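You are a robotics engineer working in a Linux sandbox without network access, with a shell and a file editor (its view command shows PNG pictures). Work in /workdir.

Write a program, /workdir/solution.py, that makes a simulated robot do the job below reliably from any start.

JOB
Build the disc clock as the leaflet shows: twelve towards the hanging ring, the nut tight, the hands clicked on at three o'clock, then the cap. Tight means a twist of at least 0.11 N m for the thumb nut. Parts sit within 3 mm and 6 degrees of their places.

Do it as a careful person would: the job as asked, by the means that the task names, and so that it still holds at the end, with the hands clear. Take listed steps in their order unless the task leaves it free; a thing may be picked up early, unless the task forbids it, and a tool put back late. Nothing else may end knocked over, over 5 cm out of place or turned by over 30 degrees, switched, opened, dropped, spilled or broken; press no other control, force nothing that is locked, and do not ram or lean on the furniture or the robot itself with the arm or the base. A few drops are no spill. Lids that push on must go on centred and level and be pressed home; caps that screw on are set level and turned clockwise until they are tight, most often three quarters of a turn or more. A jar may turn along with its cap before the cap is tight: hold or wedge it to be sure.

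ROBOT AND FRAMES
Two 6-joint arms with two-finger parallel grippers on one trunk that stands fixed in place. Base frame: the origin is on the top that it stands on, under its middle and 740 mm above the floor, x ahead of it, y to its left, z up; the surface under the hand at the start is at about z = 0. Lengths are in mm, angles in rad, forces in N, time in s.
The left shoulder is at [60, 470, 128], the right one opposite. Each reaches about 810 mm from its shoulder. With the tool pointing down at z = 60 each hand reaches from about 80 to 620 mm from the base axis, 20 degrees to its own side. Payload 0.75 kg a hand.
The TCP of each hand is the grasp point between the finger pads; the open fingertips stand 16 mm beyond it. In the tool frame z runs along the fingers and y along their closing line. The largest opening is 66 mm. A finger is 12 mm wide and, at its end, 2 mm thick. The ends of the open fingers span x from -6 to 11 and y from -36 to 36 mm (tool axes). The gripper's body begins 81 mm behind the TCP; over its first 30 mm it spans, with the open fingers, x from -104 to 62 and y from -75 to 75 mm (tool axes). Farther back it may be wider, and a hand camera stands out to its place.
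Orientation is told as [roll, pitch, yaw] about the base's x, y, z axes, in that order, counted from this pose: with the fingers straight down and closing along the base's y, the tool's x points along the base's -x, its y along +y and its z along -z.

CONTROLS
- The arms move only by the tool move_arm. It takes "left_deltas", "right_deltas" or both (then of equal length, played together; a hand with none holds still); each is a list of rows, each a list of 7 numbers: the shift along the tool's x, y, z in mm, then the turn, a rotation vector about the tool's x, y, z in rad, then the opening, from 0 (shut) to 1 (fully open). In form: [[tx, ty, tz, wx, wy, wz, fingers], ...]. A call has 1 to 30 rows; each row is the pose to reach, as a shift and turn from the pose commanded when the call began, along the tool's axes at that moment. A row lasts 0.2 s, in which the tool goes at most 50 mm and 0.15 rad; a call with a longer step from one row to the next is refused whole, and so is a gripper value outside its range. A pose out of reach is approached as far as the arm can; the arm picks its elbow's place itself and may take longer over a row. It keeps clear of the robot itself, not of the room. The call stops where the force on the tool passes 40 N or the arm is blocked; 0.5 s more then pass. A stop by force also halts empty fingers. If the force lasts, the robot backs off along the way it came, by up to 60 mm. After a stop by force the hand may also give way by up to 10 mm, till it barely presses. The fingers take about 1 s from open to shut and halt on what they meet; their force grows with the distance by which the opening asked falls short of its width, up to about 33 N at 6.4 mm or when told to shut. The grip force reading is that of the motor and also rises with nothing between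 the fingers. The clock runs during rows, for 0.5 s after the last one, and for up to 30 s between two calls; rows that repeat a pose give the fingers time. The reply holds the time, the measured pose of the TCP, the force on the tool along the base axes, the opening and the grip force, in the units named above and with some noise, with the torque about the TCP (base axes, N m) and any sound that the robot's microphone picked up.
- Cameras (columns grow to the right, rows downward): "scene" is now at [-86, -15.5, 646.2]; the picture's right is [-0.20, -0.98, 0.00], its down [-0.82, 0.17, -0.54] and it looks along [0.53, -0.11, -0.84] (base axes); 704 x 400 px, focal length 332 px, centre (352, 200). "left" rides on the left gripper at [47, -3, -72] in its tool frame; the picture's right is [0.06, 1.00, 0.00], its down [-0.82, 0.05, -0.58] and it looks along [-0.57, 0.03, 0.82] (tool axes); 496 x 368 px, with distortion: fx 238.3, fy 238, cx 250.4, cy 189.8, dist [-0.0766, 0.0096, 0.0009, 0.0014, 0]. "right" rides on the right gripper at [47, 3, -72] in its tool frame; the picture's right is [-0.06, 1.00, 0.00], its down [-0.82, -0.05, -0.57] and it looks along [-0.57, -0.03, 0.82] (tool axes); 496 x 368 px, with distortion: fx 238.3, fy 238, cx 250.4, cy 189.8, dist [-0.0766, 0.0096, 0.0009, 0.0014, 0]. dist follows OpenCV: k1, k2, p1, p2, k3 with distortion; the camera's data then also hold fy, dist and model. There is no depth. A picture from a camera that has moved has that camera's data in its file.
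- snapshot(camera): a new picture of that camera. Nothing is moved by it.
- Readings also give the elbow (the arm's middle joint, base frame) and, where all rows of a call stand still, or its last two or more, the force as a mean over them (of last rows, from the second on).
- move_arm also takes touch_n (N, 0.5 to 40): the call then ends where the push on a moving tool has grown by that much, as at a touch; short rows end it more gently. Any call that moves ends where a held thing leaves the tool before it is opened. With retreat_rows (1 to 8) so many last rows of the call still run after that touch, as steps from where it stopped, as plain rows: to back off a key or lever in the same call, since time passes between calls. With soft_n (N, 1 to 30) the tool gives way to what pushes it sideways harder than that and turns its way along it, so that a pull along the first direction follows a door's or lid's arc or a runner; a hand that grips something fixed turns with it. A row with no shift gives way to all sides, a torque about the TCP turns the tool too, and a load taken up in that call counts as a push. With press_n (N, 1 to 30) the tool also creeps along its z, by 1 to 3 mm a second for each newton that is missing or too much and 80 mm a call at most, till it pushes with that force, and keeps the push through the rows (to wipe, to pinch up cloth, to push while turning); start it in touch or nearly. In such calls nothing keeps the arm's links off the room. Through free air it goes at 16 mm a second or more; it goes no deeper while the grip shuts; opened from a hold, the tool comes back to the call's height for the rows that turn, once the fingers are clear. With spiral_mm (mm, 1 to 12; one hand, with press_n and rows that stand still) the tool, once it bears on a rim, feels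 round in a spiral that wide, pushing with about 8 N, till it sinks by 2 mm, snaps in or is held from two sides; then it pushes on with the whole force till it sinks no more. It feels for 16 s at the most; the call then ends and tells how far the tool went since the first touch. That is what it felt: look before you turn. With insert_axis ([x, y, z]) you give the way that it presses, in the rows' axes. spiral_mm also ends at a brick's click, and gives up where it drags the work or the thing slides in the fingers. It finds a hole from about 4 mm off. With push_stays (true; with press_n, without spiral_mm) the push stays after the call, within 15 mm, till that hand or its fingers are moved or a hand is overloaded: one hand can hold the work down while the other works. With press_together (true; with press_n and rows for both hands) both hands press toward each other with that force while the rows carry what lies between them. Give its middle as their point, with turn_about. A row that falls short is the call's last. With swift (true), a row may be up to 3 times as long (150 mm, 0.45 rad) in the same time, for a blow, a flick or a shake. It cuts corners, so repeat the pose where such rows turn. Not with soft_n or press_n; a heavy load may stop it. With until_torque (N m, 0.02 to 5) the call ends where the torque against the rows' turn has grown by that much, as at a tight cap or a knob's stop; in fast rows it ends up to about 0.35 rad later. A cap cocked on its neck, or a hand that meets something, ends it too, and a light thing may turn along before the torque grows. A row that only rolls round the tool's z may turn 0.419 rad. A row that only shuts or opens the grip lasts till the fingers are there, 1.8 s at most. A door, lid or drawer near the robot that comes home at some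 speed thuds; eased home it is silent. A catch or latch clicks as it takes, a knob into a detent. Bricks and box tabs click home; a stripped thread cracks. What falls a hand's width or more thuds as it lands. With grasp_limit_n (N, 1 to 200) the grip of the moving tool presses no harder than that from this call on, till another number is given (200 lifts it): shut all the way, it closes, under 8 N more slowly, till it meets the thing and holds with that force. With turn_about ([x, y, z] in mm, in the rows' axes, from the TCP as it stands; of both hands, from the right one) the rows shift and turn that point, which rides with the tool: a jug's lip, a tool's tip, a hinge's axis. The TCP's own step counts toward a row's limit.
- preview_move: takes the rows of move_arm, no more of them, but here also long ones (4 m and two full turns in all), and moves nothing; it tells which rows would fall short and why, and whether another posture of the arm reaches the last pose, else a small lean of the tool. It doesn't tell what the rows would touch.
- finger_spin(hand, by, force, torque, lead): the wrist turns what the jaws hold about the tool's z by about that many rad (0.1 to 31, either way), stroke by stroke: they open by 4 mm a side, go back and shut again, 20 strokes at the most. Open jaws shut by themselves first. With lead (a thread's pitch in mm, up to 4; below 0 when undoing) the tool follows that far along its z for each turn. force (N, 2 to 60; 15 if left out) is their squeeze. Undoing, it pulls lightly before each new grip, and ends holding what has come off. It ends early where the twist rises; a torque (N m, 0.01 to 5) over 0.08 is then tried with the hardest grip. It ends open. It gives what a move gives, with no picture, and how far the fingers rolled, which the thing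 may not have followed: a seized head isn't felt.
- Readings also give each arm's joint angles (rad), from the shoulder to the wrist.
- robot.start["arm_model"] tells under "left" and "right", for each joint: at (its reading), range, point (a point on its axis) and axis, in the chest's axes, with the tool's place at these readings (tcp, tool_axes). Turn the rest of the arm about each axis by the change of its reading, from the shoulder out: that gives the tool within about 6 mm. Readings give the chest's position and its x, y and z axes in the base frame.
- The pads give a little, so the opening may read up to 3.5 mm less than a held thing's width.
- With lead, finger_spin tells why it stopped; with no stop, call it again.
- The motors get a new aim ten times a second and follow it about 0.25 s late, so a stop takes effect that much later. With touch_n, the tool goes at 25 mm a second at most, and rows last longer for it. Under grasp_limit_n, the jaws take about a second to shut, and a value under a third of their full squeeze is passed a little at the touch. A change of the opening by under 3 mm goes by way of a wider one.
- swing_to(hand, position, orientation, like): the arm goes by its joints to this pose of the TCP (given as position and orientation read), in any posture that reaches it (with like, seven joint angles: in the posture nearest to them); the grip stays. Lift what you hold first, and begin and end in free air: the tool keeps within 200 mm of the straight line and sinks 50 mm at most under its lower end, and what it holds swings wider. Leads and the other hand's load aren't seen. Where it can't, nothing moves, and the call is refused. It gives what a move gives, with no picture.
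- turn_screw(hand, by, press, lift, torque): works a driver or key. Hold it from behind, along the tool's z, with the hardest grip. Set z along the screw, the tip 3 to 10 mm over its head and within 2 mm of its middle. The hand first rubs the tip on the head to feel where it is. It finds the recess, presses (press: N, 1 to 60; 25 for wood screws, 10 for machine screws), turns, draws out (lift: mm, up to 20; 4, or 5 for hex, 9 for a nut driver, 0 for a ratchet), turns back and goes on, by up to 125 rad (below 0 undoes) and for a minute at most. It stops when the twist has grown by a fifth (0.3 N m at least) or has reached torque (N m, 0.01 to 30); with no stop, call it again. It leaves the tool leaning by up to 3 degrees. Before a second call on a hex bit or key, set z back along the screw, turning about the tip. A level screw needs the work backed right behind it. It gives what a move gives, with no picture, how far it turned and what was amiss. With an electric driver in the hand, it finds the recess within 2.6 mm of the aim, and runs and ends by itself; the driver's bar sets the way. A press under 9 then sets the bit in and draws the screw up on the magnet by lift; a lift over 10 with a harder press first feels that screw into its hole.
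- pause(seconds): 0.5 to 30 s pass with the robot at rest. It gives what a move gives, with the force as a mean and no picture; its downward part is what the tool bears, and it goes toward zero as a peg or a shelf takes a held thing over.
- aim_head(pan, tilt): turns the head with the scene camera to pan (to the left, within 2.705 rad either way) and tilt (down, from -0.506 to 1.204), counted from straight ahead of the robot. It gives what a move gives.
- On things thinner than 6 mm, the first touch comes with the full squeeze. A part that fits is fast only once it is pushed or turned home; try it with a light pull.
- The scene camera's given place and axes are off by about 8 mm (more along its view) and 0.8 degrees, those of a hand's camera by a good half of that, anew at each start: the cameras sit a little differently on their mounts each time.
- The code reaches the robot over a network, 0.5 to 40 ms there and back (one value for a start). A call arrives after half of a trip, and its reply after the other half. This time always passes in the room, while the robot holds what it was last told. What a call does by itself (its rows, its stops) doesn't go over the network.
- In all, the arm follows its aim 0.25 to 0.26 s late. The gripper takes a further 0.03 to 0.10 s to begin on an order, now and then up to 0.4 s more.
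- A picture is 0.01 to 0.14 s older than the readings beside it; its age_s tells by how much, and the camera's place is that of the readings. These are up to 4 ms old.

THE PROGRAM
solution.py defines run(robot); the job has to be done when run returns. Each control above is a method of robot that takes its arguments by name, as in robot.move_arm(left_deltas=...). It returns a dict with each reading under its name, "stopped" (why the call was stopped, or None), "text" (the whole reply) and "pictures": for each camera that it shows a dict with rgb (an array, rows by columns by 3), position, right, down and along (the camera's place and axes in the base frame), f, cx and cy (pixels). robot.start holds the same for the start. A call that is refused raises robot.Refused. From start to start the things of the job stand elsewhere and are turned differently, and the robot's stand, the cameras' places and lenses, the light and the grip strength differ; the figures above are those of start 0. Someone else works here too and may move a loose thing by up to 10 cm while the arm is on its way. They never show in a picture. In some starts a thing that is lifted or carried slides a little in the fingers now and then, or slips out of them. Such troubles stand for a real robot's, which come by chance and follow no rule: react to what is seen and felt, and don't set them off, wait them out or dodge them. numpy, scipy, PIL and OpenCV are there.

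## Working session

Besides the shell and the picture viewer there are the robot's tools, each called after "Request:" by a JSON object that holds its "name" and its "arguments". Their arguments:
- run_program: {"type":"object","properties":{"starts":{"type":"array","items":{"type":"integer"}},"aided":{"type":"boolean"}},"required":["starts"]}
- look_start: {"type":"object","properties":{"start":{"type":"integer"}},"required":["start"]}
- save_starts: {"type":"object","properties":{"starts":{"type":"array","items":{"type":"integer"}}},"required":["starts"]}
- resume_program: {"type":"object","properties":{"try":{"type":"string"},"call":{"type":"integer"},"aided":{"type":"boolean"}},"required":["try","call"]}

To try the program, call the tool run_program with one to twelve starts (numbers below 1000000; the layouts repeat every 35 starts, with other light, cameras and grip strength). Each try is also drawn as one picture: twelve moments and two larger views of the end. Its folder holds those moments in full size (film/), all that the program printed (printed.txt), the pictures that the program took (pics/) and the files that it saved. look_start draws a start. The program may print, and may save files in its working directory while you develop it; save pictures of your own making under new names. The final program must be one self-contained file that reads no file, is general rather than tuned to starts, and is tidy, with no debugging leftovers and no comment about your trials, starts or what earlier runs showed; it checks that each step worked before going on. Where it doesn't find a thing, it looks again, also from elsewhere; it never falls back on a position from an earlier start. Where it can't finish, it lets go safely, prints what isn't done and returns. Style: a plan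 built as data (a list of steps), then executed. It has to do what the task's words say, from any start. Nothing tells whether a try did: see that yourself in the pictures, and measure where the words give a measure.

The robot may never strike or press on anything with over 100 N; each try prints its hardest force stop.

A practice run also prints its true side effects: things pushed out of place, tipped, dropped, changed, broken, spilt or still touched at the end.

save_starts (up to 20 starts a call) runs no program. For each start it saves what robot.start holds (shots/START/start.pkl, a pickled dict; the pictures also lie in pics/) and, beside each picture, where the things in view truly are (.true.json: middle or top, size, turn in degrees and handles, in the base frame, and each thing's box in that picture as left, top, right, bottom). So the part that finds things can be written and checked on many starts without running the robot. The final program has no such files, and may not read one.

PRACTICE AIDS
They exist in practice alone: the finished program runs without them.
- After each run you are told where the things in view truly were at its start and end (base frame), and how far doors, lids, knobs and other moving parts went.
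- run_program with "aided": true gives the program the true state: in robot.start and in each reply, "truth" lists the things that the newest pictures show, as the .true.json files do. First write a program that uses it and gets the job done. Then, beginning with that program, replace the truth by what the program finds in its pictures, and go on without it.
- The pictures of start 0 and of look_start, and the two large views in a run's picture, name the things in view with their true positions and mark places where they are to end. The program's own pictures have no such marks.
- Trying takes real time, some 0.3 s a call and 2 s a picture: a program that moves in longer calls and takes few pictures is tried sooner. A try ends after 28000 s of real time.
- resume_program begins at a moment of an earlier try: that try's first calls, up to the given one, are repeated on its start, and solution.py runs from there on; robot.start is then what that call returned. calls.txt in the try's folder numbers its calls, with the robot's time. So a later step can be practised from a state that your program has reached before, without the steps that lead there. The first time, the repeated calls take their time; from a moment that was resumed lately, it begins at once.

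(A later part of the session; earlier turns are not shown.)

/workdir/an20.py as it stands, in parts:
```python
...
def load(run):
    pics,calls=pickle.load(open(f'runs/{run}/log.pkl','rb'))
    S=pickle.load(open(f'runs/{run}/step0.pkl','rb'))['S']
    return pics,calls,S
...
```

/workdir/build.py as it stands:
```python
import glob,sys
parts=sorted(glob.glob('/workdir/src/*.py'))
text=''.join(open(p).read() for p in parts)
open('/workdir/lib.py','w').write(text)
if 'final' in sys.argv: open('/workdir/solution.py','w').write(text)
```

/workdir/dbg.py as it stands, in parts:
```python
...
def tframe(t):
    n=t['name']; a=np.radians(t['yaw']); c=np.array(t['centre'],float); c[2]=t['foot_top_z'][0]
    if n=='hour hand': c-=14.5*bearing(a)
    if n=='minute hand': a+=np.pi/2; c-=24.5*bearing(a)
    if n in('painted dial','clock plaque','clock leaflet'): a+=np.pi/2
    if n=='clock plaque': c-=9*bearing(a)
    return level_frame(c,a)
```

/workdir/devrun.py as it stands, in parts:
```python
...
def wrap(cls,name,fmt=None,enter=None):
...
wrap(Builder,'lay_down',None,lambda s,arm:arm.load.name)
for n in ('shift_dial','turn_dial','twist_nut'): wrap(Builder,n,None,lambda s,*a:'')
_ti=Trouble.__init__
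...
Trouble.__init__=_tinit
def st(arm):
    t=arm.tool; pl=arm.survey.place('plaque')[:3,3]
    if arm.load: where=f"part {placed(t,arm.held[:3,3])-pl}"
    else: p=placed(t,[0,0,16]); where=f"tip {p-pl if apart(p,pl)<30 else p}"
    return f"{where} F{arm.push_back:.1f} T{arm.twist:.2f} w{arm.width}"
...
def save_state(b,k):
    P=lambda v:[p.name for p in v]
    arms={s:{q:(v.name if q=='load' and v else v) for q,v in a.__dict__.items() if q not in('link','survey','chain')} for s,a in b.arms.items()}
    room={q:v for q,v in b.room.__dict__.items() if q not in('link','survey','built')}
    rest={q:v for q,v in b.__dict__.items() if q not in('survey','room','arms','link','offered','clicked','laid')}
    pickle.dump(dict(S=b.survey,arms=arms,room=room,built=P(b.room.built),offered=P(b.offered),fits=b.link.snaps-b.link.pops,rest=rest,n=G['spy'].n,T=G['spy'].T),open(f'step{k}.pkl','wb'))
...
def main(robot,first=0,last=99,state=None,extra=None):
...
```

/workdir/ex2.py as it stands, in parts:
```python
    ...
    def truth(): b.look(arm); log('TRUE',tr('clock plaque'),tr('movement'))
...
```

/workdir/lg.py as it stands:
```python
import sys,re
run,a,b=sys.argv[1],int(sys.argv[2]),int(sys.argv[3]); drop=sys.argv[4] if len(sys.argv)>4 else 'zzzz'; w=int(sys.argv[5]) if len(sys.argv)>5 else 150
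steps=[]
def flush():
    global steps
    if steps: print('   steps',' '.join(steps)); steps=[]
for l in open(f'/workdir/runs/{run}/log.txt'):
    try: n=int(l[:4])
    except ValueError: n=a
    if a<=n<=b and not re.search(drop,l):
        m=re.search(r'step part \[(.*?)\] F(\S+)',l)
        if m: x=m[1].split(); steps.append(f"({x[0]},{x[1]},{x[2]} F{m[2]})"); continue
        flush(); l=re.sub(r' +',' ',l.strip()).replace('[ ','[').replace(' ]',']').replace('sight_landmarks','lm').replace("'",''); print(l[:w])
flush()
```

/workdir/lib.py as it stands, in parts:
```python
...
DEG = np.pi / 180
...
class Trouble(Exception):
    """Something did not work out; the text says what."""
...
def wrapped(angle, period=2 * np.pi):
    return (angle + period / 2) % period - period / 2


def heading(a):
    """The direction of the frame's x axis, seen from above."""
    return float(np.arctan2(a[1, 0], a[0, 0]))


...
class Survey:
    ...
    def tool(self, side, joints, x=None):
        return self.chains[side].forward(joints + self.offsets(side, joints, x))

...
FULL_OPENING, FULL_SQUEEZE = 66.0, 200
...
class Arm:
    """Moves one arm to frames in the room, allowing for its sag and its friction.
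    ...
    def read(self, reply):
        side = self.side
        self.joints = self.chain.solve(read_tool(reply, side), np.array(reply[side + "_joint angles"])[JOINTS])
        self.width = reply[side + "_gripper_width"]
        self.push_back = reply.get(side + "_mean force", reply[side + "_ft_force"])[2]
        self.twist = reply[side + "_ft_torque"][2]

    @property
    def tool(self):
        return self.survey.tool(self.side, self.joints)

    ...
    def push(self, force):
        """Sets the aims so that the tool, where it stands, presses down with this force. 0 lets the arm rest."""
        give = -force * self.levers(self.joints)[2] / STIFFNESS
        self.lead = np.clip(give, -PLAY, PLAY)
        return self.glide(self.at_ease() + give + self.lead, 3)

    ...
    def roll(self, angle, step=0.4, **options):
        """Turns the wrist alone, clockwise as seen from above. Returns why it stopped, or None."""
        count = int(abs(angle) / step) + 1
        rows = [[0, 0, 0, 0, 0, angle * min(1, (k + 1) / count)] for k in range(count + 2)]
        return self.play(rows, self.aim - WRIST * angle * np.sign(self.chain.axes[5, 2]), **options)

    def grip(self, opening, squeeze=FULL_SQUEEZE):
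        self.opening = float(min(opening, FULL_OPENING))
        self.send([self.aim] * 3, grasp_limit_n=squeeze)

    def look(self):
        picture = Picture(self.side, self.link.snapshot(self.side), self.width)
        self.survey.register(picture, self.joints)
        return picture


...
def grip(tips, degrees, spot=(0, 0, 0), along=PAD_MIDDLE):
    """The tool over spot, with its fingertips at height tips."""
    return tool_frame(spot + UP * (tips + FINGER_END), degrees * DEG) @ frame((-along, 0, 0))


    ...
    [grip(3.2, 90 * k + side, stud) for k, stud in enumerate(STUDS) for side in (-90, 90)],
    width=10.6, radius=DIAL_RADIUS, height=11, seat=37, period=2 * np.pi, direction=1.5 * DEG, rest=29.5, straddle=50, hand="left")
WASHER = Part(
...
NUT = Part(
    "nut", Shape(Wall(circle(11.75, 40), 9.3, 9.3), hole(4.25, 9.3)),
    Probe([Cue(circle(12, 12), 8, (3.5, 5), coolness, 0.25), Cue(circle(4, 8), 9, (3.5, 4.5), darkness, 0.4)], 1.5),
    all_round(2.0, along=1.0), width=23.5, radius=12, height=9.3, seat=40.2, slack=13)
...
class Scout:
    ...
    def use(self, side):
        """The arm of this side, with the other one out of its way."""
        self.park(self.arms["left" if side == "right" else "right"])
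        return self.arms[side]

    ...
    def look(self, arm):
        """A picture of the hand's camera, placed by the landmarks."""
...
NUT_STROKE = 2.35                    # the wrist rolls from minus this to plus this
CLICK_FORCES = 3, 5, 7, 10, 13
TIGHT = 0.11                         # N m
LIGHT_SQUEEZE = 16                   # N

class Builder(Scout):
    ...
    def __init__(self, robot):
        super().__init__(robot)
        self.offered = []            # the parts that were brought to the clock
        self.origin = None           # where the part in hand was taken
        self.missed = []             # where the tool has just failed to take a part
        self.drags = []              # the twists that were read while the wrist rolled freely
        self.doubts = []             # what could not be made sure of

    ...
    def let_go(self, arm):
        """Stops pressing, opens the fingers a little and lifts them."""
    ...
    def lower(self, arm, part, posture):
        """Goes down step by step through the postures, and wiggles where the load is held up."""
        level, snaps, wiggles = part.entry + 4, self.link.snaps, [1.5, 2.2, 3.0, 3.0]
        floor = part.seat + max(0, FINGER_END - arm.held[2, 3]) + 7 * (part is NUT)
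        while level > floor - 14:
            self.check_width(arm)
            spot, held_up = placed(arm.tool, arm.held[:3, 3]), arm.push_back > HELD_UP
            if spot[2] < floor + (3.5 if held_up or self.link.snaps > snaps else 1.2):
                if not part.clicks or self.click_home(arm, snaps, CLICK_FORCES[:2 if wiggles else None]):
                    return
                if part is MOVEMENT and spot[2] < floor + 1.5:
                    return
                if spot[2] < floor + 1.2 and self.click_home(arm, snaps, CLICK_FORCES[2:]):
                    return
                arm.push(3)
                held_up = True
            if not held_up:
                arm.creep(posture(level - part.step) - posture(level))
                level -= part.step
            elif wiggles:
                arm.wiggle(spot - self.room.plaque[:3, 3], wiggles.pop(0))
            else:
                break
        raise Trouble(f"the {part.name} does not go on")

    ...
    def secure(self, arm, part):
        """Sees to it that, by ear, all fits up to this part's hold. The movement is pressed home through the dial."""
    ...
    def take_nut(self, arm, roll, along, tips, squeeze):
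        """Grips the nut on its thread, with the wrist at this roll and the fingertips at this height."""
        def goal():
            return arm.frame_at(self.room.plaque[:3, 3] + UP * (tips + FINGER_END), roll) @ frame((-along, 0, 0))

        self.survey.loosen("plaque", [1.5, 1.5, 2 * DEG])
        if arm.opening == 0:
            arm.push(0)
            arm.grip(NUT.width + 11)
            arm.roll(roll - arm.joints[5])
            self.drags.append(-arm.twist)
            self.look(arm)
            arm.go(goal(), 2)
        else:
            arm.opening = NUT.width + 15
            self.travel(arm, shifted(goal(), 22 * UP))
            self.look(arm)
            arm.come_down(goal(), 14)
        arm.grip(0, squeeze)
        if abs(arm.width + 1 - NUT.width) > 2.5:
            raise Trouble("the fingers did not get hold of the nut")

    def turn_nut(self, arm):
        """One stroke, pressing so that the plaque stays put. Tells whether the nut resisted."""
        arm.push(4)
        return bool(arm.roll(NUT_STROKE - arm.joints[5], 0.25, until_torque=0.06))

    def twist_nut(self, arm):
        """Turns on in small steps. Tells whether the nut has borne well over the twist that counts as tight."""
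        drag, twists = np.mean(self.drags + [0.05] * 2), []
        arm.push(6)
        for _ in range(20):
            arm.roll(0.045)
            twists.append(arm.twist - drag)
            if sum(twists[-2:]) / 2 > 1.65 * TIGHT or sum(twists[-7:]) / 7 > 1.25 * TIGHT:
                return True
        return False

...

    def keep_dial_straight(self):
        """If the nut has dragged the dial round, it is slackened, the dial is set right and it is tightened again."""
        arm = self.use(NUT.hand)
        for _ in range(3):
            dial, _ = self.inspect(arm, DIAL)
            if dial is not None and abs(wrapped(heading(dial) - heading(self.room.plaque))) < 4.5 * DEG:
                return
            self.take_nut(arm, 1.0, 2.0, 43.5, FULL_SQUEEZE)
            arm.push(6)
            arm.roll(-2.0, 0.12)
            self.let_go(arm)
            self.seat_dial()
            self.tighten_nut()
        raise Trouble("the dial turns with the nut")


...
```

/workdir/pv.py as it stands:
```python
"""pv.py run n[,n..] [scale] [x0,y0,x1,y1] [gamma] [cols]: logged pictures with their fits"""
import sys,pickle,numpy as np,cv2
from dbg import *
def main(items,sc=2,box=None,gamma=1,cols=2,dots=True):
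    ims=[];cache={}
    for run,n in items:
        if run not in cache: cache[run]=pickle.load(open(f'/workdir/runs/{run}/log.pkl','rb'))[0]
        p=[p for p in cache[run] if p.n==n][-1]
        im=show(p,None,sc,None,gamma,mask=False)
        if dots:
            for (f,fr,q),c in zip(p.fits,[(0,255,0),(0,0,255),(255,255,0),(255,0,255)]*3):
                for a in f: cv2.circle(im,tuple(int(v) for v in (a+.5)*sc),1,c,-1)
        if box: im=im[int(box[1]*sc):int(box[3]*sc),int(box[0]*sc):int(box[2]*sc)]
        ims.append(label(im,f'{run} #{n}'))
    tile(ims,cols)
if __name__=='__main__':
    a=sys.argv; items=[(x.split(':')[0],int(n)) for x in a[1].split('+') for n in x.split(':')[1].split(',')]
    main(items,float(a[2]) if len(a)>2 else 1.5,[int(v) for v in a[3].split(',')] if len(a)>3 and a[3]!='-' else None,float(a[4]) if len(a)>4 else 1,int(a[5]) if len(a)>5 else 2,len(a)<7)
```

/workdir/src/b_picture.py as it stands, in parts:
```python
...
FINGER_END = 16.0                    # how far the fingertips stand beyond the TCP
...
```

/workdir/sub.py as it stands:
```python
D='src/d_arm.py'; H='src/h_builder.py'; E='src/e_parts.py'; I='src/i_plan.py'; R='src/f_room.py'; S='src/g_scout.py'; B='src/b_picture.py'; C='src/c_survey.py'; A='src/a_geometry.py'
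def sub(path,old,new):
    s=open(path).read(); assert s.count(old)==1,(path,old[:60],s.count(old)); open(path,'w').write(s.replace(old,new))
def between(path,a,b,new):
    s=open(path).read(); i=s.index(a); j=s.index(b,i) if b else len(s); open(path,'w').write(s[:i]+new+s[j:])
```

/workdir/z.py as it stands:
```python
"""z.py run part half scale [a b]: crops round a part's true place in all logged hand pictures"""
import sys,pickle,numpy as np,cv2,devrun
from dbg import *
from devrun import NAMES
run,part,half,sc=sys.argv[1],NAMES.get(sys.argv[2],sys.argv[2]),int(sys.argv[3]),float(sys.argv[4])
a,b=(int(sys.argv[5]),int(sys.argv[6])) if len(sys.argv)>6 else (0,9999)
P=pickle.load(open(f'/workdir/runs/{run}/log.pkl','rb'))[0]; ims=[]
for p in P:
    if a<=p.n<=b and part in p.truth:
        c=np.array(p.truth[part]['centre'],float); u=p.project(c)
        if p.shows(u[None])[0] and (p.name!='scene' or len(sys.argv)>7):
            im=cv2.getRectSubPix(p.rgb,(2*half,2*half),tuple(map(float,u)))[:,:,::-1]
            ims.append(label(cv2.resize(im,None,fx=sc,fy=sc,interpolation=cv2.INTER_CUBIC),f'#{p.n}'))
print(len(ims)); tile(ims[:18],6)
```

```bash
cd /workdir; cat > ex5.py <<'EOF'
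import devrun,lib,numpy as np,pickle
from lib import *
from dbg import tframe
G=devrun.G
def ang():
    T=G['spy'].T; h=lambda n:heading(tframe(T[n]))/DEG
    return f"nut {wrapped((h('thumb nut')-h('clock plaque'))*DEG)/DEG:.0f} mov {wrapped((h('clock movement')-h('clock plaque'))*DEG)/DEG:.0f} dial {wrapped((h('painted dial')-h('clock plaque'))*DEG)/DEG:.0f} plaque {h('clock plaque'):.0f}"
def rundown(b):
    arm=b.use('right')
    for _ in range(14):
        b.take_nut(arm,-NUT_STROKE,0.5,45.0,LIGHT_SQUEEZE)
        if b.turn_nut(arm): break
    b.let_go(arm); b.secure(arm,NUT); devrun.save_state(b,20); print('mark',G['spy'].n)
def trial(b,push,step,torque,total=0.84,along=3.0,tips=43.5):
    arm=b.arms['right']
    b.take_nut(arm,-0.5,along,tips,FULL_SQUEEZE); a=ang(); j=arm.joints[5]; z=arm.tool[2,3]-16
    if push: arm.push(push)
    s=arm.roll(total,step,until_torque=torque); T=arm.twist; F=arm.push_back
    b.look(arm)
    print(f"push {push} step {step} tq {torque} {'STOP' if s else 'free'} rolled {(arm.joints[5]-j)/DEG:.0f} T{T:.2f} F{F:.1f} z {z:.1f}>{arm.tool[2,3]-16:.1f} | {a} > {ang()}")
def extra(b):
    rundown(b)
    for tq in (0.06,0.09,0.11,0.13,0.15,0.18): trial(b,0,0.03,tq)
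    for tq in (0.13,0.15,0.18): trial(b,2,0.03,tq)
    for tq in (0.15,0.18): trial(b,2,0.1,tq)
EOF
cat > solution.py <<'EOF'
import sys; sys.path.insert(0,'/workdir')
import devrun,lib,ex5
def run(robot): devrun.main(robot,11,10,'034_start23',ex5.extra)
EOF
```

```text
(no output)
```

Request:
{"name": "resume_program", "arguments": {"try": "034_start23", "call": 297, "aided": true}}

```text
start 23: the program ran to its end; ended at 693 s after 79 calls; force stops 0; side effects: ck nut is still touched; picture: runs/035_start23/film.png
truly, at the start (base frame, mm): clock plaque middle [167.0, 51.0, 10.0], turned -78.0 degrees; rubber spacer middle [131.0, -75.0, 12.0], turned -31.0 degrees; painted dial middle [94.0, 262.0, 35.0], turned -58.0 degrees; brass washer middle [223.0, -260.0, 18.0], turned -90.0 degrees; clock movement middle [319.0, -317.0, 31.0], turned -9.0 degrees; thumb nut middle [104.0, -294.0, 12.0], turned -170.0 degrees; hour hand middle [88.0, -194.0, 21.0], turned -90.0 degrees; minute hand middle [97.0, -125.0, 21.0], turned -90.0 degrees; centre cap middle [116.0, -205.0, 15.0], turned 18.0 degrees; clock leaflet middle [394.0, 30.0, 133.0], turned -86.0 degrees; clock parts board middle [148.0, -185.0, 12.0], turned -90.0 degrees; dial rest middle [94.0, 262.0, 18.0], turned -83.0 degrees; brush box middle [220.0, -723.0, 10.0], turned 1.0 degrees
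truly, at the end (base frame, mm): clock plaque middle [157.0, 18.0, 10.0], turned -88.0 degrees; painted dial middle [149.0, 17.0, 42.0], turned -87.0 degrees; brass washer middle [149.0, 17.0, 39.0], turned -42.0 degrees; clock movement middle [148.0, 17.0, 43.0], turned 92.0 degrees; thumb nut middle [148.0, 17.0, 44.0], turned -45.0 degrees; hour hand middle [88.0, -195.0, 21.0], turned -90.0 degrees; minute hand middle [97.0, -126.0, 21.0], turned -90.0 degrees; centre cap middle [116.0, -205.0, 15.0], turned 18.0 degrees; clock parts board middle [148.0, -185.0, 12.0], turned -90.0 degrees; clock leaflet middle [394.0, 30.0, 133.0], turned -86.0 degrees; dial rest middle [94.0, 262.0, 18.0], turned -83.0 degrees
mark 366
FAIL Trouble('move_arm was refused (the rows must be a list of 1 to 30 entries)') end@297 375
['375:move_arm was refused (the rows must be a list of 1 to 30 entries)'] real 366 cpu 2
```

```bash
cd /workdir && sed -i 's/total=0.84/total=0.8/; s/^    rundown(b)$//' ex5.py && cat > solution.py <<'EOF'
import sys; sys.path.insert(0,'/workdir')
import devrun,lib,ex5
def run(robot): devrun.main(robot,20,10,'035_start23',ex5.extra)
EOF
```

```text
(no output)
```

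Request:
{"name": "resume_program", "arguments": {"try": "035_start23", "call": 366, "aided": true}}

```text
start 23: the program ran to its end; ended at 825 s after 101 calls; force stops 0; side effects: ck nut is still touched; picture: runs/036_start23/film.png
truly, at the start (base frame, mm): clock plaque middle [167.0, 51.0, 10.0], turned -78.0 degrees; rubber spacer middle [131.0, -75.0, 12.0], turned -31.0 degrees; painted dial middle [94.0, 262.0, 35.0], turned -58.0 degrees; brass washer middle [223.0, -260.0, 18.0], turned -90.0 degrees; clock movement middle [319.0, -317.0, 31.0], turned -9.0 degrees; thumb nut middle [104.0, -294.0, 12.0], turned -170.0 degrees; hour hand middle [88.0, -194.0, 21.0], turned -90.0 degrees; minute hand middle [97.0, -125.0, 21.0], turned -90.0 degrees; centre cap middle [116.0, -205.0, 15.0], turned 18.0 degrees; clock leaflet middle [394.0, 30.0, 133.0], turned -86.0 degrees; clock parts board middle [148.0, -185.0, 12.0], turned -90.0 degrees; dial rest middle [94.0, 262.0, 18.0], turned -83.0 degrees; brush box middle [220.0, -723.0, 10.0], turned 1.0 degrees
truly, at the end (base frame, mm): clock plaque middle [117.0, 12.0, 10.0], turned 76.0 degrees; painted dial middle [125.0, 10.0, 42.0], turned 75.0 degrees; brass washer middle [125.0, 11.0, 39.0], turned 118.0 degrees; clock movement middle [125.0, 10.0, 43.0], turned -104.0 degrees; thumb nut middle [125.0, 10.0, 44.0], turned 110.0 degrees; hour hand middle [85.0, -206.0, 21.0], turned -90.0 degrees; minute hand middle [94.0, -137.0, 21.0], turned -90.0 degrees; centre cap middle [113.0, -217.0, 15.0], turned 18.0 degrees; clock parts board middle [145.0, -196.0, 12.0], turned -90.0 degrees; dial rest middle [94.0, 262.0, 18.0], turned -83.0 degrees; clock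 leaflet middle [394.0, 30.0, 133.0], turned -86.0 degrees
push 0 step 0.03 tq 0.06 STOP rolled 7 T-0.09 F0.8 z 42.1>42.0 | nut -47 mov 90 dial 1 plaque 2 > nut -47 mov 90 dial 1 plaque -5
push 0 step 0.03 tq 0.09 STOP rolled 18 T-0.04 F0.6 z 42.4>42.6 | nut -47 mov 90 dial 1 plaque -5 > nut -50 mov 90 dial 1 plaque -21
push 0 step 0.03 tq 0.11 free rolled 46 T0.09 F-0.1 z 41.3>41.3 | nut -50 mov 90 dial 1 plaque -21 > nut -51 mov 90 dial 0 plaque -50
push 0 step 0.03 tq 0.13 free rolled 45 T0.00 F-0.1 z 41.1>41.1 | nut -51 mov 90 dial 0 plaque -50 > nut -51 mov 90 dial 1 plaque -95
push 0 step 0.03 tq 0.15 free rolled 46 T0.03 F0.2 z 41.6>42.1 | nut -51 mov 90 dial 1 plaque -95 > nut -52 mov 90 dial 0 plaque -140
push 0 step 0.03 tq 0.18 free rolled 45 T0.05 F0.2 z 44.2>44.2 | nut -52 mov 90 dial 0 plaque -140 > nut -51 mov 90 dial 0 plaque 174
push 2 step 0.03 tq 0.13 STOP rolled 5 T-0.08 F0.2 z 40.9>41.1 | nut -51 mov 90 dial 0 plaque 174 > nut -51 mov 90 dial 0 plaque 174
push 2 step 0.03 tq 0.15 STOP rolled 9 T-0.15 F0.2 z 42.7>42.5 | nut -51 mov 90 dial 0 plaque 174 > nut -53 mov 90 dial -1 plaque 173
push 2 step 0.03 tq 0.18 STOP rolled 14 T-0.05 F-0.6 z 41.5>41.3 | nut -53 mov 90 dial -1 plaque 173 > nut -56 mov 90 dial -2 plaque 172
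push 2 step 0.1 tq 0.15 STOP rolled 15 T-0.12 F-0.7 z 41.3>41.0 | nut -55 mov 90 dial -2 plaque 172 > nut -56 mov 90 dial -2 plaque 170
push 2 step 0.1 tq 0.18 STOP rolled 20 T-0.15 F0.5 z 43.8>43.5 | nut -56 mov 90 dial -2 plaque 170 > nut -56 mov 90 dial -1 plaque 166
OK end@366 [] snaps 1 pops 0
[] real 317 cpu 3
```

```bash
cd /workdir; python3 - <<'EOF'
from sub import *
between(H,"    def twist_nut(self","    def keep_dial_straight(",'''    def twist_nut(self, arm, torque):
        """A slow stroke with the hardest grip. Tells whether the nut, and not the washer, has borne this torque."""
        self.let_go(arm)
        self.secure(arm, NUT)
        self.take_nut(arm, -0.3, 3.0, 44.0, FULL_SQUEEZE)
        arm.push(3)
        stopped = arm.roll(0.6, 0.03, until_torque=torque)
        return "torque" in str(stopped) and arm.tool[2, 3] - FINGER_END > NUT.seat + 1

    def tighten_nut(self):
        """Runs the nut down with a light grip, which does not lever the movement out, and tries it twice over."""
        arm = self.use(NUT.hand)
        for _ in range(14):
            self.take_nut(arm, -NUT_STROKE, 0.5, 45.0, LIGHT_SQUEEZE)
            borne = 0
            for torque in TRIAL_TWISTS if self.turn_nut(arm) else ():
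                borne += self.twist_nut(arm, torque)
                if borne == 2:
                    self.let_go(arm)
                    self.secure(arm, NUT)
                    return
        raise Trouble("the nut does not get tight")

''')
sub(H,"TIGHT = 0.11                         # N m\n","TRIAL_TWISTS = 0.2, 0.2, 0.18, 0.17  # N m, well over the 0.11 that count as tight\n")
sub(H,"        self.drags = []              # the twists that were read while the wrist rolled freely\n","")
sub(H,"            self.drags.append(-arm.twist)\n","")
sub(H,"        arm.push(4)\n","        arm.push(3)\n")
sub(H,'''            arm.push(6)
            arm.roll(-2.0, 0.12)''','''            arm.push(3)
            arm.roll(-2.0, 0.08)''')
sub(E,"direction=1.5 * DEG","direction=2.5 * DEG")
sub(D,'''        self.twist = reply[side + "_ft_torque"][2]\n''','')
EOF
python3 - <<'EOF'
s=open('/workdir/devrun.py').read()
s=s.replace("def st(arm):","_rd=Arm.read\ndef _read(s,r): _rd(s,r); s.twist=r[s.side+'_ft_torque'][2]\nArm.read=_read\ndef st(arm):")
s=s.replace("for n in ('shift_dial','turn_dial','twist_nut'): wrap(Builder,n,None,lambda s,*a:'')","""for n in ('shift_dial','turn_dial'): wrap(Builder,n,None,lambda s,*a:'')
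def rel(n):
    T=G['spy'].T; return round(wrapped(heading(tframe(T[n]))-heading(tframe(T['clock plaque'])))/DEG) if n in T and 'clock plaque' in T else None
wrap(Builder,'twist_nut',lambda s,r,arm,tq:f"{tq} {r} before: nut {rel('thumb nut')} dial {rel('painted dial')} {st(arm)}")""")
open('/workdir/devrun.py','w').write(s)
EOF
python3 build.py; cat > solution.py <<'EOF'
import sys; sys.path.insert(0,'/workdir')
import devrun,lib
lib.ATTEMPTS=4
def run(robot): devrun.main(robot)
EOF
```

```text
(no output)
```

Request:
{"name": "run_program", "arguments": {"starts": [12,17,21,25,34,6], "aided": true}}

```text
start 12: the program ran to its end; ended at 620 s after 282 calls; force stops 0; side effects: none; picture: runs/037_start12/film.png
truly, at the start (base frame, mm): clock plaque middle [216.0, -10.0, 10.0], turned 178.0 degrees; rubber spacer middle [107.0, -352.0, 10.0], turned 0.0 degrees; painted dial middle [152.0, 225.0, 35.0], turned -66.0 degrees; brass washer middle [273.0, -310.0, 18.0], turned -90.0 degrees; clock movement middle [58.0, -190.0, 35.0], turned -153.0 degrees; thumb nut middle [176.0, -273.0, 14.0], turned 125.0 degrees; hour hand middle [138.0, -244.0, 21.0], turned -90.0 degrees; minute hand middle [147.0, -175.0, 21.0], turned -90.0 degrees; centre cap middle [209.0, -221.0, 15.0], turned -103.0 degrees; clock leaflet middle [433.0, 6.0, 133.0], turned -88.0 degrees; dial rest middle [152.0, 225.0, 18.0], turned -91.0 degrees; clock parts board middle [198.0, -235.0, 12.0], turned -90.0 degrees
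truly, at the end (base frame, mm): clock plaque middle [216.0, -9.0, 10.0], turned 178.0 degrees; painted dial middle [152.0, 225.0, 35.0], turned -66.0 degrees; brass washer middle [273.0, -310.0, 18.0], turned -90.0 degrees; clock movement middle [216.0, 0.0, 43.0], turned 178.0 degrees; thumb nut middle [176.0, -273.0, 14.0], turned 125.0 degrees; hour hand middle [138.0, -244.0, 21.0], turned -90.0 degrees; minute hand middle [147.0, -175.0, 21.0], turned -90.0 degrees; centre cap middle [209.0, -221.0, 15.0], turned -103.0 degrees; clock leaflet middle [433.0, 6.0, 133.0], turned -88.0 degrees; clock parts board middle [198.0, -235.0, 12.0], turned -90.0 degrees; dial rest middle [152.0, 225.0, 18.0], turned -91.0 degrees
FAIL Trouble('the spacer is not to be found') 0@0 1@4 2@12 3@12 4@23 5@23 6@56 282
['68:the spacer is no longer where it was seen', '138:the spacer is not to be found', '210:the spacer is not to be found', '282:the spacer is not to be found'] real 603 cpu 34

start 17: the program ran to its end; ended at 1051 s after 589 calls; force stops 0; side effects: none; picture: runs/037_start17/film.png
truly, at the start (base frame, mm): clock plaque middle [210.0, 100.0, 10.0], turned -80.0 degrees; rubber spacer middle [132.0, -32.0, 14.0], turned -54.0 degrees; painted dial middle [163.0, 290.0, 35.0], turned -81.0 degrees; brass washer middle [273.0, -210.0, 18.0], turned -90.0 degrees; clock movement middle [324.0, -298.0, 31.0], turned 106.0 degrees; thumb nut middle [213.0, -210.0, 14.0], turned -90.0 degrees; hour hand middle [138.0, -144.0, 21.0], turned -90.0 degrees; minute hand middle [147.0, -75.0, 21.0], turned -90.0 degrees; clock leaflet middle [444.0, -9.0, 133.0], turned -91.0 degrees; clock parts board middle [198.0, -135.0, 12.0],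 turned -90.0 degrees; dial rest middle [163.0, 290.0, 18.0], turned -106.0 degrees
truly, at the end (base frame, mm): clock plaque middle [194.0, 37.0, 10.0], turned -89.0 degrees; rubber spacer middle [185.0, 36.0, 34.0], turned -39.0 degrees; painted dial middle [185.0, 37.0, 42.0], turned -88.0 degrees; brass washer middle [186.0, 37.0, 39.0], turned 147.0 degrees; clock movement middle [185.0, 37.0, 43.0], turned 91.0 degrees; thumb nut middle [185.0, 37.0, 44.0], turned 79.0 degrees; hour hand middle [185.0, 23.0, 55.0], turned -89.0 degrees; minute hand middle [209.0, 37.0, 64.0], turned -90.0 degrees; centre cap middle [185.0, 37.0, 75.0], turned 159.0 degrees; dial rest middle [163.0, 290.0, 18.0], turned -106.0 degrees; clock parts board middle [197.0, -143.0, 12.0], turned -89.0 degrees; clock leaflet middle [444.0, -9.0, 133.0], turned -91.0 degrees; brush box middle [270.0, -673.0, 10.0], turned 1.0 degrees
OK 0@0 1@4 2@12 3@20 4@30 5@30 6@97 7@143 8@182 9@189 10@240 11@277 12@418 13@420 14@459 15@538 16@588 end@589 [] snaps 7 pops 3
['56:the movement slipped out of the fingers', '501:the minute hand is not in its place'] real 1413 cpu 23

start 21: the program ran to its end; ended at 1051 s after 591 calls; force stops 0; side effects: none; picture: runs/037_start21/film.png
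truly, at the start (base frame, mm): clock plaque middle [206.0, 93.0, 10.0], turned 101.0 degrees; rubber spacer middle [337.0, -169.0, 5.0], turned 132.0 degrees; painted dial middle [163.0, 302.0, 35.0], turned -55.0 degrees; brass washer middle [273.0, -210.0, 18.0], turned -90.0 degrees; clock movement middle [255.0, -121.0, 40.0], turned 39.0 degrees; thumb nut middle [177.0, -235.0, 14.0], turned -64.0 degrees; hour hand middle [138.0, -144.0, 21.0], turned -90.0 degrees; minute hand middle [147.0, -75.0, 21.0], turned -90.0 degrees; centre cap middle [174.0, -178.0, 15.0], turned -121.0 degrees; clock leaflet middle [438.0, 90.0, 133.0], turned -90.0 degrees; clock parts board middle [198.0, -135.0, 12.0], turned -90.0 degrees; dial rest middle [163.0, 302.0, 18.0], turned -80.0 degrees
truly, at the end (base frame, mm): clock plaque middle [194.0, 40.0, 10.0], turned 92.0 degrees; rubber spacer middle [202.0, 40.0, 34.0], turned 173.0 degrees; painted dial middle [202.0, 40.0, 42.0], turned 92.0 degrees; clock movement middle [203.0, 40.0, 43.0], turned 92.0 degrees; thumb nut middle [203.0, 40.0, 44.0], turned 104.0 degrees; hour hand middle [202.0, 55.0, 55.0], turned 92.0 degrees; minute hand middle [179.0, 39.0, 64.0], turned 94.0 degrees; centre cap middle [203.0, 40.0, 75.0], turned -58.0 degrees; dial rest middle [163.0, 302.0, 18.0], turned -80.0 degrees; clock parts board middle [197.0, -140.0, 12.0], turned -89.0 degrees; clock leaflet middle [438.0, 90.0, 133.0], turned -90.0 degrees; brush box middle [270.0, -673.0, 10.0], turned 1.0 degrees
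OK 0@0 1@4 2@12 3@20 4@30 5@30 6@66 7@138 8@180 9@182 10@233 11@275 12@382 13@384 14@418 15@562 16@590 end@591 [] snaps 5 pops 1
['80:the spacer does not sit straight in the fingers', '483:the minute hand does not go on'] real 1409 cpu 25

start 25: the program ran to its end; ended at 857 s after 481 calls; force stops 0; side effects: none; picture: runs/037_start25/film.png
truly, at the start (base frame, mm): clock plaque middle [187.0, 46.0, 10.0], turned 175.0 degrees; rubber spacer middle [163.0, -301.0, 10.0], turned -16.0 degrees; painted dial middle [133.0, 255.0, 35.0], turned -44.0 degrees; brass washer middle [273.0, -260.0, 18.0], turned -90.0 degrees; clock movement middle [235.0, -109.0, 40.0], turned -27.0 degrees; thumb nut middle [216.0, -284.0, 14.0], turned -55.0 degrees; hour hand middle [138.0, -194.0, 21.0], turned -90.0 degrees; minute hand middle [147.0, -125.0, 21.0], turned -90.0 degrees; centre cap middle [213.0, -220.0, 15.0], turned 119.0 degrees; clock leaflet middle [435.0, 7.0, 133.0], turned -90.0 degrees; clock parts board middle [198.0, -185.0, 12.0], turned -90.0 degrees; dial rest middle [133.0, 255.0, 18.0], turned -69.0 degrees
truly, at the end (base frame, mm): clock plaque middle [178.0, 23.0, 10.0], turned 176.0 degrees; rubber spacer middle [178.0, 32.0, 34.0], turned -59.0 degrees; painted dial middle [179.0, 32.0, 42.0], turned 177.0 degrees; clock movement middle [179.0, 32.0, 43.0], turned -4.0 degrees; thumb nut middle [179.0, 32.0, 44.0], turned -12.0 degrees; hour hand middle [164.0, 33.0, 55.0], turned 176.0 degrees; minute hand middle [177.0, 8.0, 64.0], turned 175.0 degrees; centre cap middle [179.0, 32.0, 75.0], turned 178.0 degrees; clock parts board middle [198.0, -185.0, 12.0], turned -90.0 degrees; dial rest middle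 [133.0, 255.0, 18.0], turned -69.0 degrees; clock leaflet middle [435.0, 7.0, 133.0], turned -90.0 degrees; brush box middle [270.0, -723.0, 10.0], turned 1.0 degrees
OK 0@0 1@4 2@12 3@12 4@23 5@23 6@53 7@114 8@154 9@161 10@208 11@249 12@345 13@347 14@383 15@448 16@480 end@481 [] snaps 4 pops 0
['65:the spacer does not sit straight in the fingers', '397:the minute hand does not show in the fingers'] real 1057 cpu 22

start 34: the program ran to its end; ended at 809 s after 451 calls; force stops 0; side effects: none; picture: runs/037_start34/film.png
truly, at the start (base frame, mm): clock plaque middle [168.0, 46.0, 10.0], turned 7.0 degrees; rubber spacer middle [188.0, -324.0, 5.0], turned 20.0 degrees; painted dial middle [88.0, 265.0, 35.0], turned -37.0 degrees; brass washer middle [223.0, -260.0, 18.0], turned -90.0 degrees; clock movement middle [14.0, -251.0, 35.0], turned 170.0 degrees; thumb nut middle [125.0, -269.0, 14.0], turned -165.0 degrees; hour hand middle [88.0, -194.0, 21.0], turned -90.0 degrees; minute hand middle [97.0, -125.0, 21.0], turned -90.0 degrees; centre cap middle [150.0, -215.0, 15.0], turned -126.0 degrees; clock parts board middle [148.0, -185.0, 12.0], turned -90.0 degrees; clock leaflet middle [386.0, 5.0, 133.0], turned -93.0 degrees; dial rest middle [88.0, 265.0, 18.0], turned -62.0 degrees
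truly, at the end (base frame, mm): clock plaque middle [152.0, 24.0, 10.0], turned -4.0 degrees; rubber spacer middle [151.0, 15.0, 34.0], turned 49.0 degrees; painted dial middle [151.0, 15.0, 42.0], turned -3.0 degrees; brass washer middle [151.0, 15.0, 39.0], turned -44.0 degrees; clock movement middle [152.0, 15.0, 43.0], turned 176.0 degrees; thumb nut middle [152.0, 15.0, 44.0], turned 122.0 degrees; hour hand middle [166.0, 14.0, 55.0], turned -4.0 degrees; minute hand middle [153.0, 39.0, 64.0], turned -5.0 degrees; centre cap middle [152.0, 15.0, 75.0], turned -100.0 degrees; clock parts board middle [148.0, -185.0, 12.0], turned -90.0 degrees; dial rest middle [87.0, 265.0, 18.0], turned -62.0 degrees; clock leaflet middle [386.0, 5.0, 133.0], turned -93.0 degrees
OK 0@0 1@4 2@12 3@12 4@23 5@23 6@59 7@110 8@150 9@157 10@209 11@251 12@347 13@349 14@387 15@421 16@450 end@451 [] snaps 4 pops 0
[] real 1037 cpu 19

start 6: the program ran to its end; ended at 977 s after 559 calls; force stops 0; side effects: none; picture: runs/037_start6/film.png
truly, at the start (base frame, mm): clock plaque middle [219.0, 54.0, 10.0], turned -77.0 degrees; rubber spacer middle [54.0, -179.0, 5.0], turned 48.0 degrees; painted dial middle [149.0, 254.0, 35.0], turned -91.0 degrees; brass washer middle [273.0, -260.0, 18.0], turned -90.0 degrees; clock movement middle [337.0, -292.0, 31.0], turned 177.0 degrees; thumb nut middle [222.0, -287.0, 14.0], turned -113.0 degrees; hour hand middle [138.0, -194.0, 21.0], turned -90.0 degrees; minute hand middle [147.0, -125.0, 21.0], turned -90.0 degrees; clock leaflet middle [438.0, 40.0, 133.0], turned -90.0 degrees; clock parts board middle [198.0, -185.0, 12.0], turned -90.0 degrees; dial rest middle [149.0, 254.0, 18.0], turned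 -116.0 degrees
truly, at the end (base frame, mm): clock plaque middle [217.0, 42.0, 10.0], turned -94.0 degrees; rubber spacer middle [208.0, 43.0, 34.0], turned 58.0 degrees; painted dial middle [208.0, 42.0, 42.0], turned -96.0 degrees; brass washer middle [208.0, 43.0, 39.0], turned -39.0 degrees; clock movement middle [208.0, 43.0, 43.0], turned -94.0 degrees; thumb nut middle [208.0, 43.0, 44.0], turned 75.0 degrees; hour hand middle [207.0, 29.0, 55.0], turned -94.0 degrees; minute hand middle [232.0, 42.0, 64.0], turned -94.0 degrees; centre cap middle [208.0, 43.0, 75.0], turned 85.0 degrees; clock parts board middle [198.0, -185.0, 12.0], turned -90.0 degrees; dial rest middle [149.0, 254.0, 18.0], turned -116.0 degrees; clock leaflet middle [438.0, 40.0, 133.0], turned -90.0 degrees; brush box middle [270.0, -723.0, 10.0], turned 1.0 degrees
OK 0@0 1@4 2@12 3@12 4@23 5@23 6@59 7@107 8@150 9@157 10@207 11@261 12@368 13@370 14@404 15@442 16@558 end@559 [] snaps 5 pops 1
['514:the cap does not go on'] real 1324 cpu 22
```

```bash
cd /workdir; python3 lg.py 037_start12 56 90 'lm #' 150 | head -44; python3 z.py 037_start12 spacer 50 2.4 56 140
```

```text
56 lm #56 right {plaque: 98} pl [219. -1.3 0.] y-92.1 t0.0 <[216.3 -0. 0.] y-92 t0>
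56 fit #56 [218.5 -2.1 13.8] y-92.0 t0.5 q0.94 s4
56 inspect movement [0.8 -0.4 1.8] y0.1 t0.5 <[216. 0. 12.] y178 t0> <[216.3 -0. 0.] y-92 t0>
56 ===== 6 put the spacer on
56 search #4 0.68[480. -450.]
58 travel right [480. -450. 100.] J5 0.03 err [-2.2 0.9 -3.] clr 171 w65.9
59 lm #59 right {} pl [219. -1.3 0.] y-92.1 t0.0 <[216.3 -0. 0.] y-92 t0>
59 search #59 0.05[498. -455.]
59 fit #59 [487.5 -459.4 0.] y0.0 t0.0 q0.00 s0
59 locate spacer None <[107. -352. 0.] y0 t19>
60 travel right [280. -330. 220.] J5 0.59 err [-0.7 -0.4 2.2] clr 94 w65.9
61 lm #61 scene {board: 164, plaque: 139} pl [218.7 -1.1 0.] y-92.1 t0.0 <[216.3 -0. 0.] y-92 t0>
61 search #61 0.71[480. -450.] 0.68[110. -350.] 0.66[470. -560.]
62 travel right [480. -450. 100.] J5 2.04 err [0.3 2. -2.7] clr 183 w65.9
63 lm #63 right {} pl [218.7 -1.1 0.] y-92.1 t0.0 <[216.3 -0. 0.] y-92 t0>
63 search #63 0.12[500. -428.]
63 fit #63 [490. -450.2 0.] y0.0 t0.0 q0.00 s0
63 locate spacer None <[107. -352. 0.] y0 t19>
65 travel right [119.6 -326.9 100.] J5 0.03 err [-1.7 -1.3 1.1] clr 32 w65.9
66 lm #66 right {board: 63, plaque: 51} pl [218.9 -0.6 0.] y-92.2 t0.0 <[216.3 -0. 0.] y-92 t0>
66 search #66 0.69[118. -350.]
66 fit #66 [110. -351.9 4.3] y-0.3 t19.8 q0.81 s1
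66 locate spacer [110. -351.9 4.3] y-0.3 t19.8 <[107. -352. 0.] y0 t19> probe 0.53
66 pick_up > spacer
67 travel right [110. -339.2 39.3] J5 -0.18 err [1. -0.6 2.4] clr 44 w47.0
68 lm #68 right {board: 27} pl [218.9 -0.7 0.] y-92.2 t0.0 <[216.3 -0. 0.] y-92 t0>
68 fit #68 [117.8 -357.1 4.] y-0.2 t14.5 q0.15 s1
68 locate spacer None <[58. -384. 0.] y23 t0>
68 TROUBLE the spacer is no longer where it was seen
69 go err [-0.1 0.6 1.5] tip [111. -344. 45.9] F-1.9 T0.01 w47.0
70 travel right [280. -330. 220.] J5 0.59 err [-0.9 -0.9 -1.4] clr 95 w65.9
71 lm #71 scene {board: 167, plaque: 139} pl [218.9 -0.6 0.] y-92.2 t0.0 <[216.3 -0. 0.] y-92 t0>
71 search #71 0.71[480. -450.] 0.67[468. -560.] 0.59[132. -555.]
72 travel right [480. -450. 100.] J5 0.03 err [-0. 1.2 1.5] clr 170 w65.9
73 lm #73 right {} pl [218.9 -0.6 0.] y-92.2 t0.0 <[216.3 -0. 0.] y-92 t0>
73 search #73 0.05[495. -455.]
73 fit #73 [485. -448. 0.] y0.0 t0.0 q0.00 s0
73 locate spacer None <[58. -384. 0.] y23 t0>
74 travel right [467.5 -560. 100.] J5 0.02 err [1.3 -3.5 1.6] clr 282 w65.9
75 lm #75 right {} pl [218.9 -0.6 0.] y-92.2 t0.0 <[216.3 -0. 0.] y-92 t0>
75 search #75 0.05[485. -562.]
75 fit #75 [459.4 -568. 0.] y0.0 t0.0 q0.00 s0
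75 locate spacer None <[58. -384. 0.] y23 t0>
76 travel right [164.9 -593.1 100.] J5 0.01 err [-0.3 0.3 -4.7] clr 40 w65.9
2
```

View /workdir/tmp/a.png

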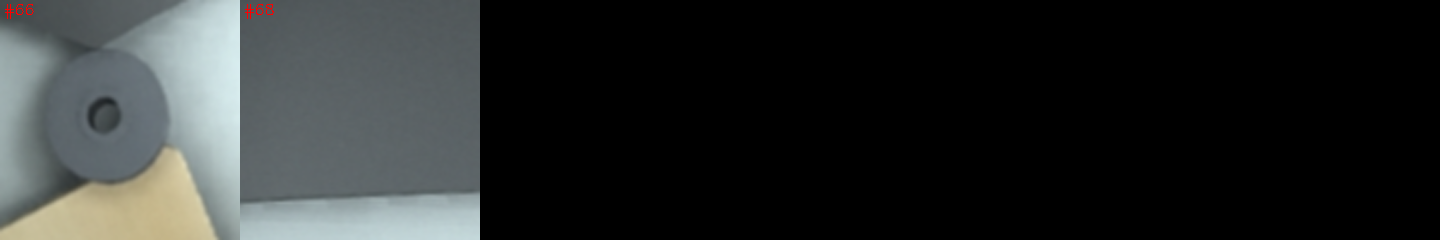

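```bash
cd /workdir && python3 pv.py 037_start12:61,71,66,68 1 - 0.7 2; python3 - <<'EOF'
import pickle,devrun
P,C=pickle.load(open('runs/037_start12/log.pkl','rb'))
for p in P:
    if p.n in(66,68,71,140,280): print(p.n,p.truth['rubber spacer'])
for n,k,a,r in C:
    if n in (67,): print(r['text'][-300:])
EOF
```

```text
66 {'name': 'rubber spacer', 'centre': [107.0, -352.0, 10.0], 'size': [32.0, 32.0, 9.0], 'yaw': 0.0, 'tilt': 19, 'foot_top_z': [0.0, 19.0]}
68 {'name': 'rubber spacer', 'centre': [58.0, -384.0, 5.0], 'size': [32.0, 32.0, 9.0], 'yaw': 23.0, 'tilt': 0, 'foot_top_z': [0.0, 9.0]}
71 {'name': 'rubber spacer', 'centre': [58.0, -384.0, 5.0], 'size': [32.0, 32.0, 9.0], 'yaw': 23.0, 'tilt': 0, 'foot_top_z': [0.0, 9.0]}
280 {'name': 'rubber spacer', 'centre': [58.0, -384.0, 5.0], 'size': [32.0, 32.0, 9.0], 'yaw': 23.0, 'tilt': 0, 'foot_top_z': [0.0, 9.0]}
.0
right_joint angles: [1.309, -0.265, 0.0, 2.576, -0.084, 1.152, -0.182]
right_elbow: [54.9, -489.9, 432.9]
right joints allow a turn about the tool's z of: [0.873, -0.698]
chest position: [0.1, 0.1, 128.0]
chest axes: [[1.0, 0.0, 0.0], [0.0, 1.0, 0.0], [0.0, 0.0, 1.0]]
head pan, tilt: [0.0, 1.121]
```

View /workdir/tmp/a.png

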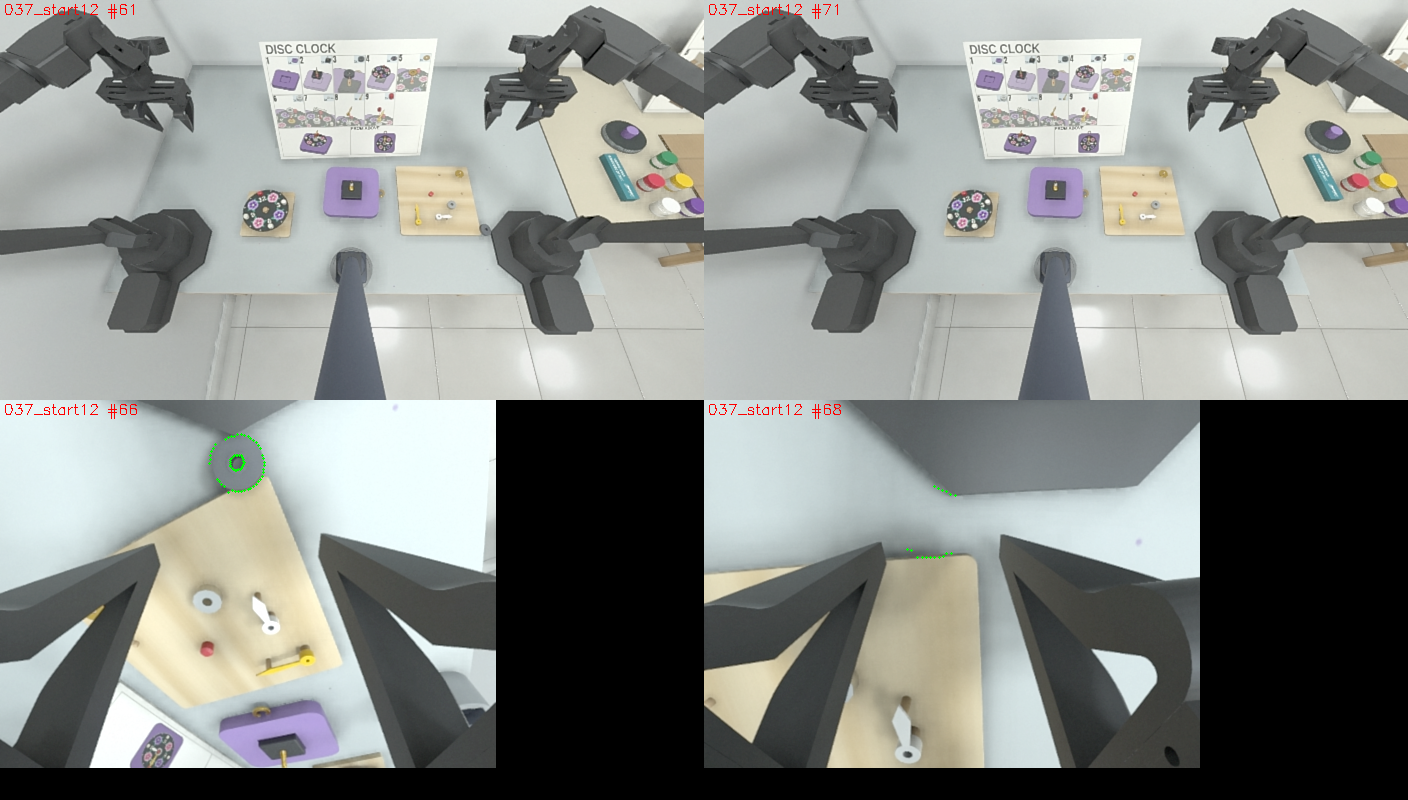

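```bash
cd /workdir && python3 lg.py 037_start17 468 538 'fit #|travel|search|push 0|lm #|come_down|go err' 170 | head -50
```

```text
471 grip 0 tip [128.4 -80.7 17.6] F-0.2 T-0.04 w13.9
473 check_hold > was [2.9 0. 17.4] y179.6 t0.3 truth-in-tool [7. -1.8 16.7] <[121.5 -82.4 32.] y1 t0>
473 check_hold [2.2 -0. 17.7] y179.5 t0.3 w13.9
473 put_on > minute hand
475 lm #475 right {plaque: 52} pl [191. 39.1 0.] y0.2 t0.0 <[187. 38.8 0.] y1 t0>
475 check_hold > was [2.2 -0. 17.7] y179.5 t0.3 truth-in-tool [7.6 -0. 17.2] <[186.5 41. 86.] y0 t1>
475 check_hold [2.3 -0.1 17.5] y179.5 t0.4 w13.9
483 land [-1.8 -0.7 -0.4] part [-1.7 -0.2 76.6] F0.9 T0.04 w13.4
483 lower > minute hand
   steps (-1.6,0.,75.5 F0.8) (-1.7,-0.5,72.5 F1.7) (-2.,0.4,72.1 F7.0)
491 wiggle [-2. 0.4 72.1] (1.5,) part [0.2 -0.8 66.4] F1.0 T0.03 w13.1
   steps (0.3,-0.8,64.5 F1.8) (0.5,-0.7,63.2 F1.4) (0.4,-0.4,60.5 F1.8)
495 push 3 part [0.5 -0.6 60.1] F2.0 T0.06 w13.1
496 !! heard: snap
496 push 5 part [0.2 -0.7 59.3] F9.6 T0.01 w13.1
497 !! heard: pop
498 grip 24.1 tip [3. 0.3 60.9] F0.2 T0.02 w24.1
501 lm #501 right {plaque: 78} pl [191.4 38.6 0.] y0.2 t0.0 <[187. 38.8 0.] y1 t0>
501 inspect minute hand [0.1 -0.3 0.3] y17.9 t0.1 <[187. 38.3 57.] y26 t3> <[187. 38.8 0.] y1 t0>
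501 TROUBLE the minute hand is not in its place
503 lm #503 right {plaque: 73} pl [191.3 38.5 0.] y0.2 t0.0 <[187. 38.8 0.] y1 t0>
503 inspect minute hand [-0.4 -0.4 1.2] y17.2 t0.1 <[187. 38.3 57.] y26 t3> <[187. 38.8 0.] y1 t0>
503 pick_up > minute hand
505 lm #505 right {board: 15, plaque: 54} pl [191.7 38.4 0.] y0.3 t0.0 <[187. 38.8 0.] y1 t0>
505 locate minute hand [191.6 38.1 60.2] y25.3 t3.4 <[187. 38.3 57.] y26 t3> probe 0.95
509 land [-0.3 -0.4 -0.8] tip [2.5 0.6 73.9] F-0.5 T0.02 w30.0
514 grip 0 tip [2.8 2.1 62.5] F0.4 T0.03 w13.9
516 check_hold > was [3.2 0. 19.1] y180.0 t3.5 truth-in-tool [8.3 2.1 20.9] <[185. 37.3 69.] y26 t2>
516 check_hold [3.3 -0.1 19.3] y-180.0 t2.1 w13.9
516 put_on > minute hand
518 lm #518 right {plaque: 53} pl [191.7 38.5 0.] y0.2 t0.0 <[186. 38. 0.] y0 t0>
518 check_hold > was [3.3 -0.1 19.3] y-180.0 t2.1 truth-in-tool [8.5 -0.1 18.] <[186.5 38. 84.] y0 t0>
518 check_hold [3.4 -0.1 19.3] y179.9 t2.2 w13.9
521 land [0.3 -0.5 -0.4] part [0.4 0. 76.6] F-0.2 T0.01 w13.9
521 lower > minute hand
   steps (0.6,1.1,76.3 F0.9) (0.5,-0.4,72.8 F-0.6) (0.8,1.5,72. F8.3)
527 wiggle [0.8 1.5 72.] (1.5,) part [-1.9 -0.2 68.] F1.0 T-0.01 w13.9
   steps (-2.3,-0.3,66.1 F1.2) (-1.9,0.2,65.5 F1.8) (-2.1,0.,62.8 F1.4) (-1.9,0.2,61.8 F1.8) (-1.9,0.4,60.1 F2.5)
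533 !! heard: snap
533 push 3 part [-1.9 -0.1 59.2] F6.2 T0.01 w13.9
535 grip 24.9 tip [1.3 -0.6 62.7] F-1.1 T-0.01 w25.0
538 lm #538 right {plaque: 70} pl [189.3 38.1 0.] y0.0 t0.0 <[185. 37. 0.] y0 t0>
538 inspect minute hand [-0.8 -0.5 1.1] y-0.6 t1.1 <[184.5 37. 60.] y0 t0> <[185. 37. 0.] y0 t0>
538 ===== 15 press the cap on
```

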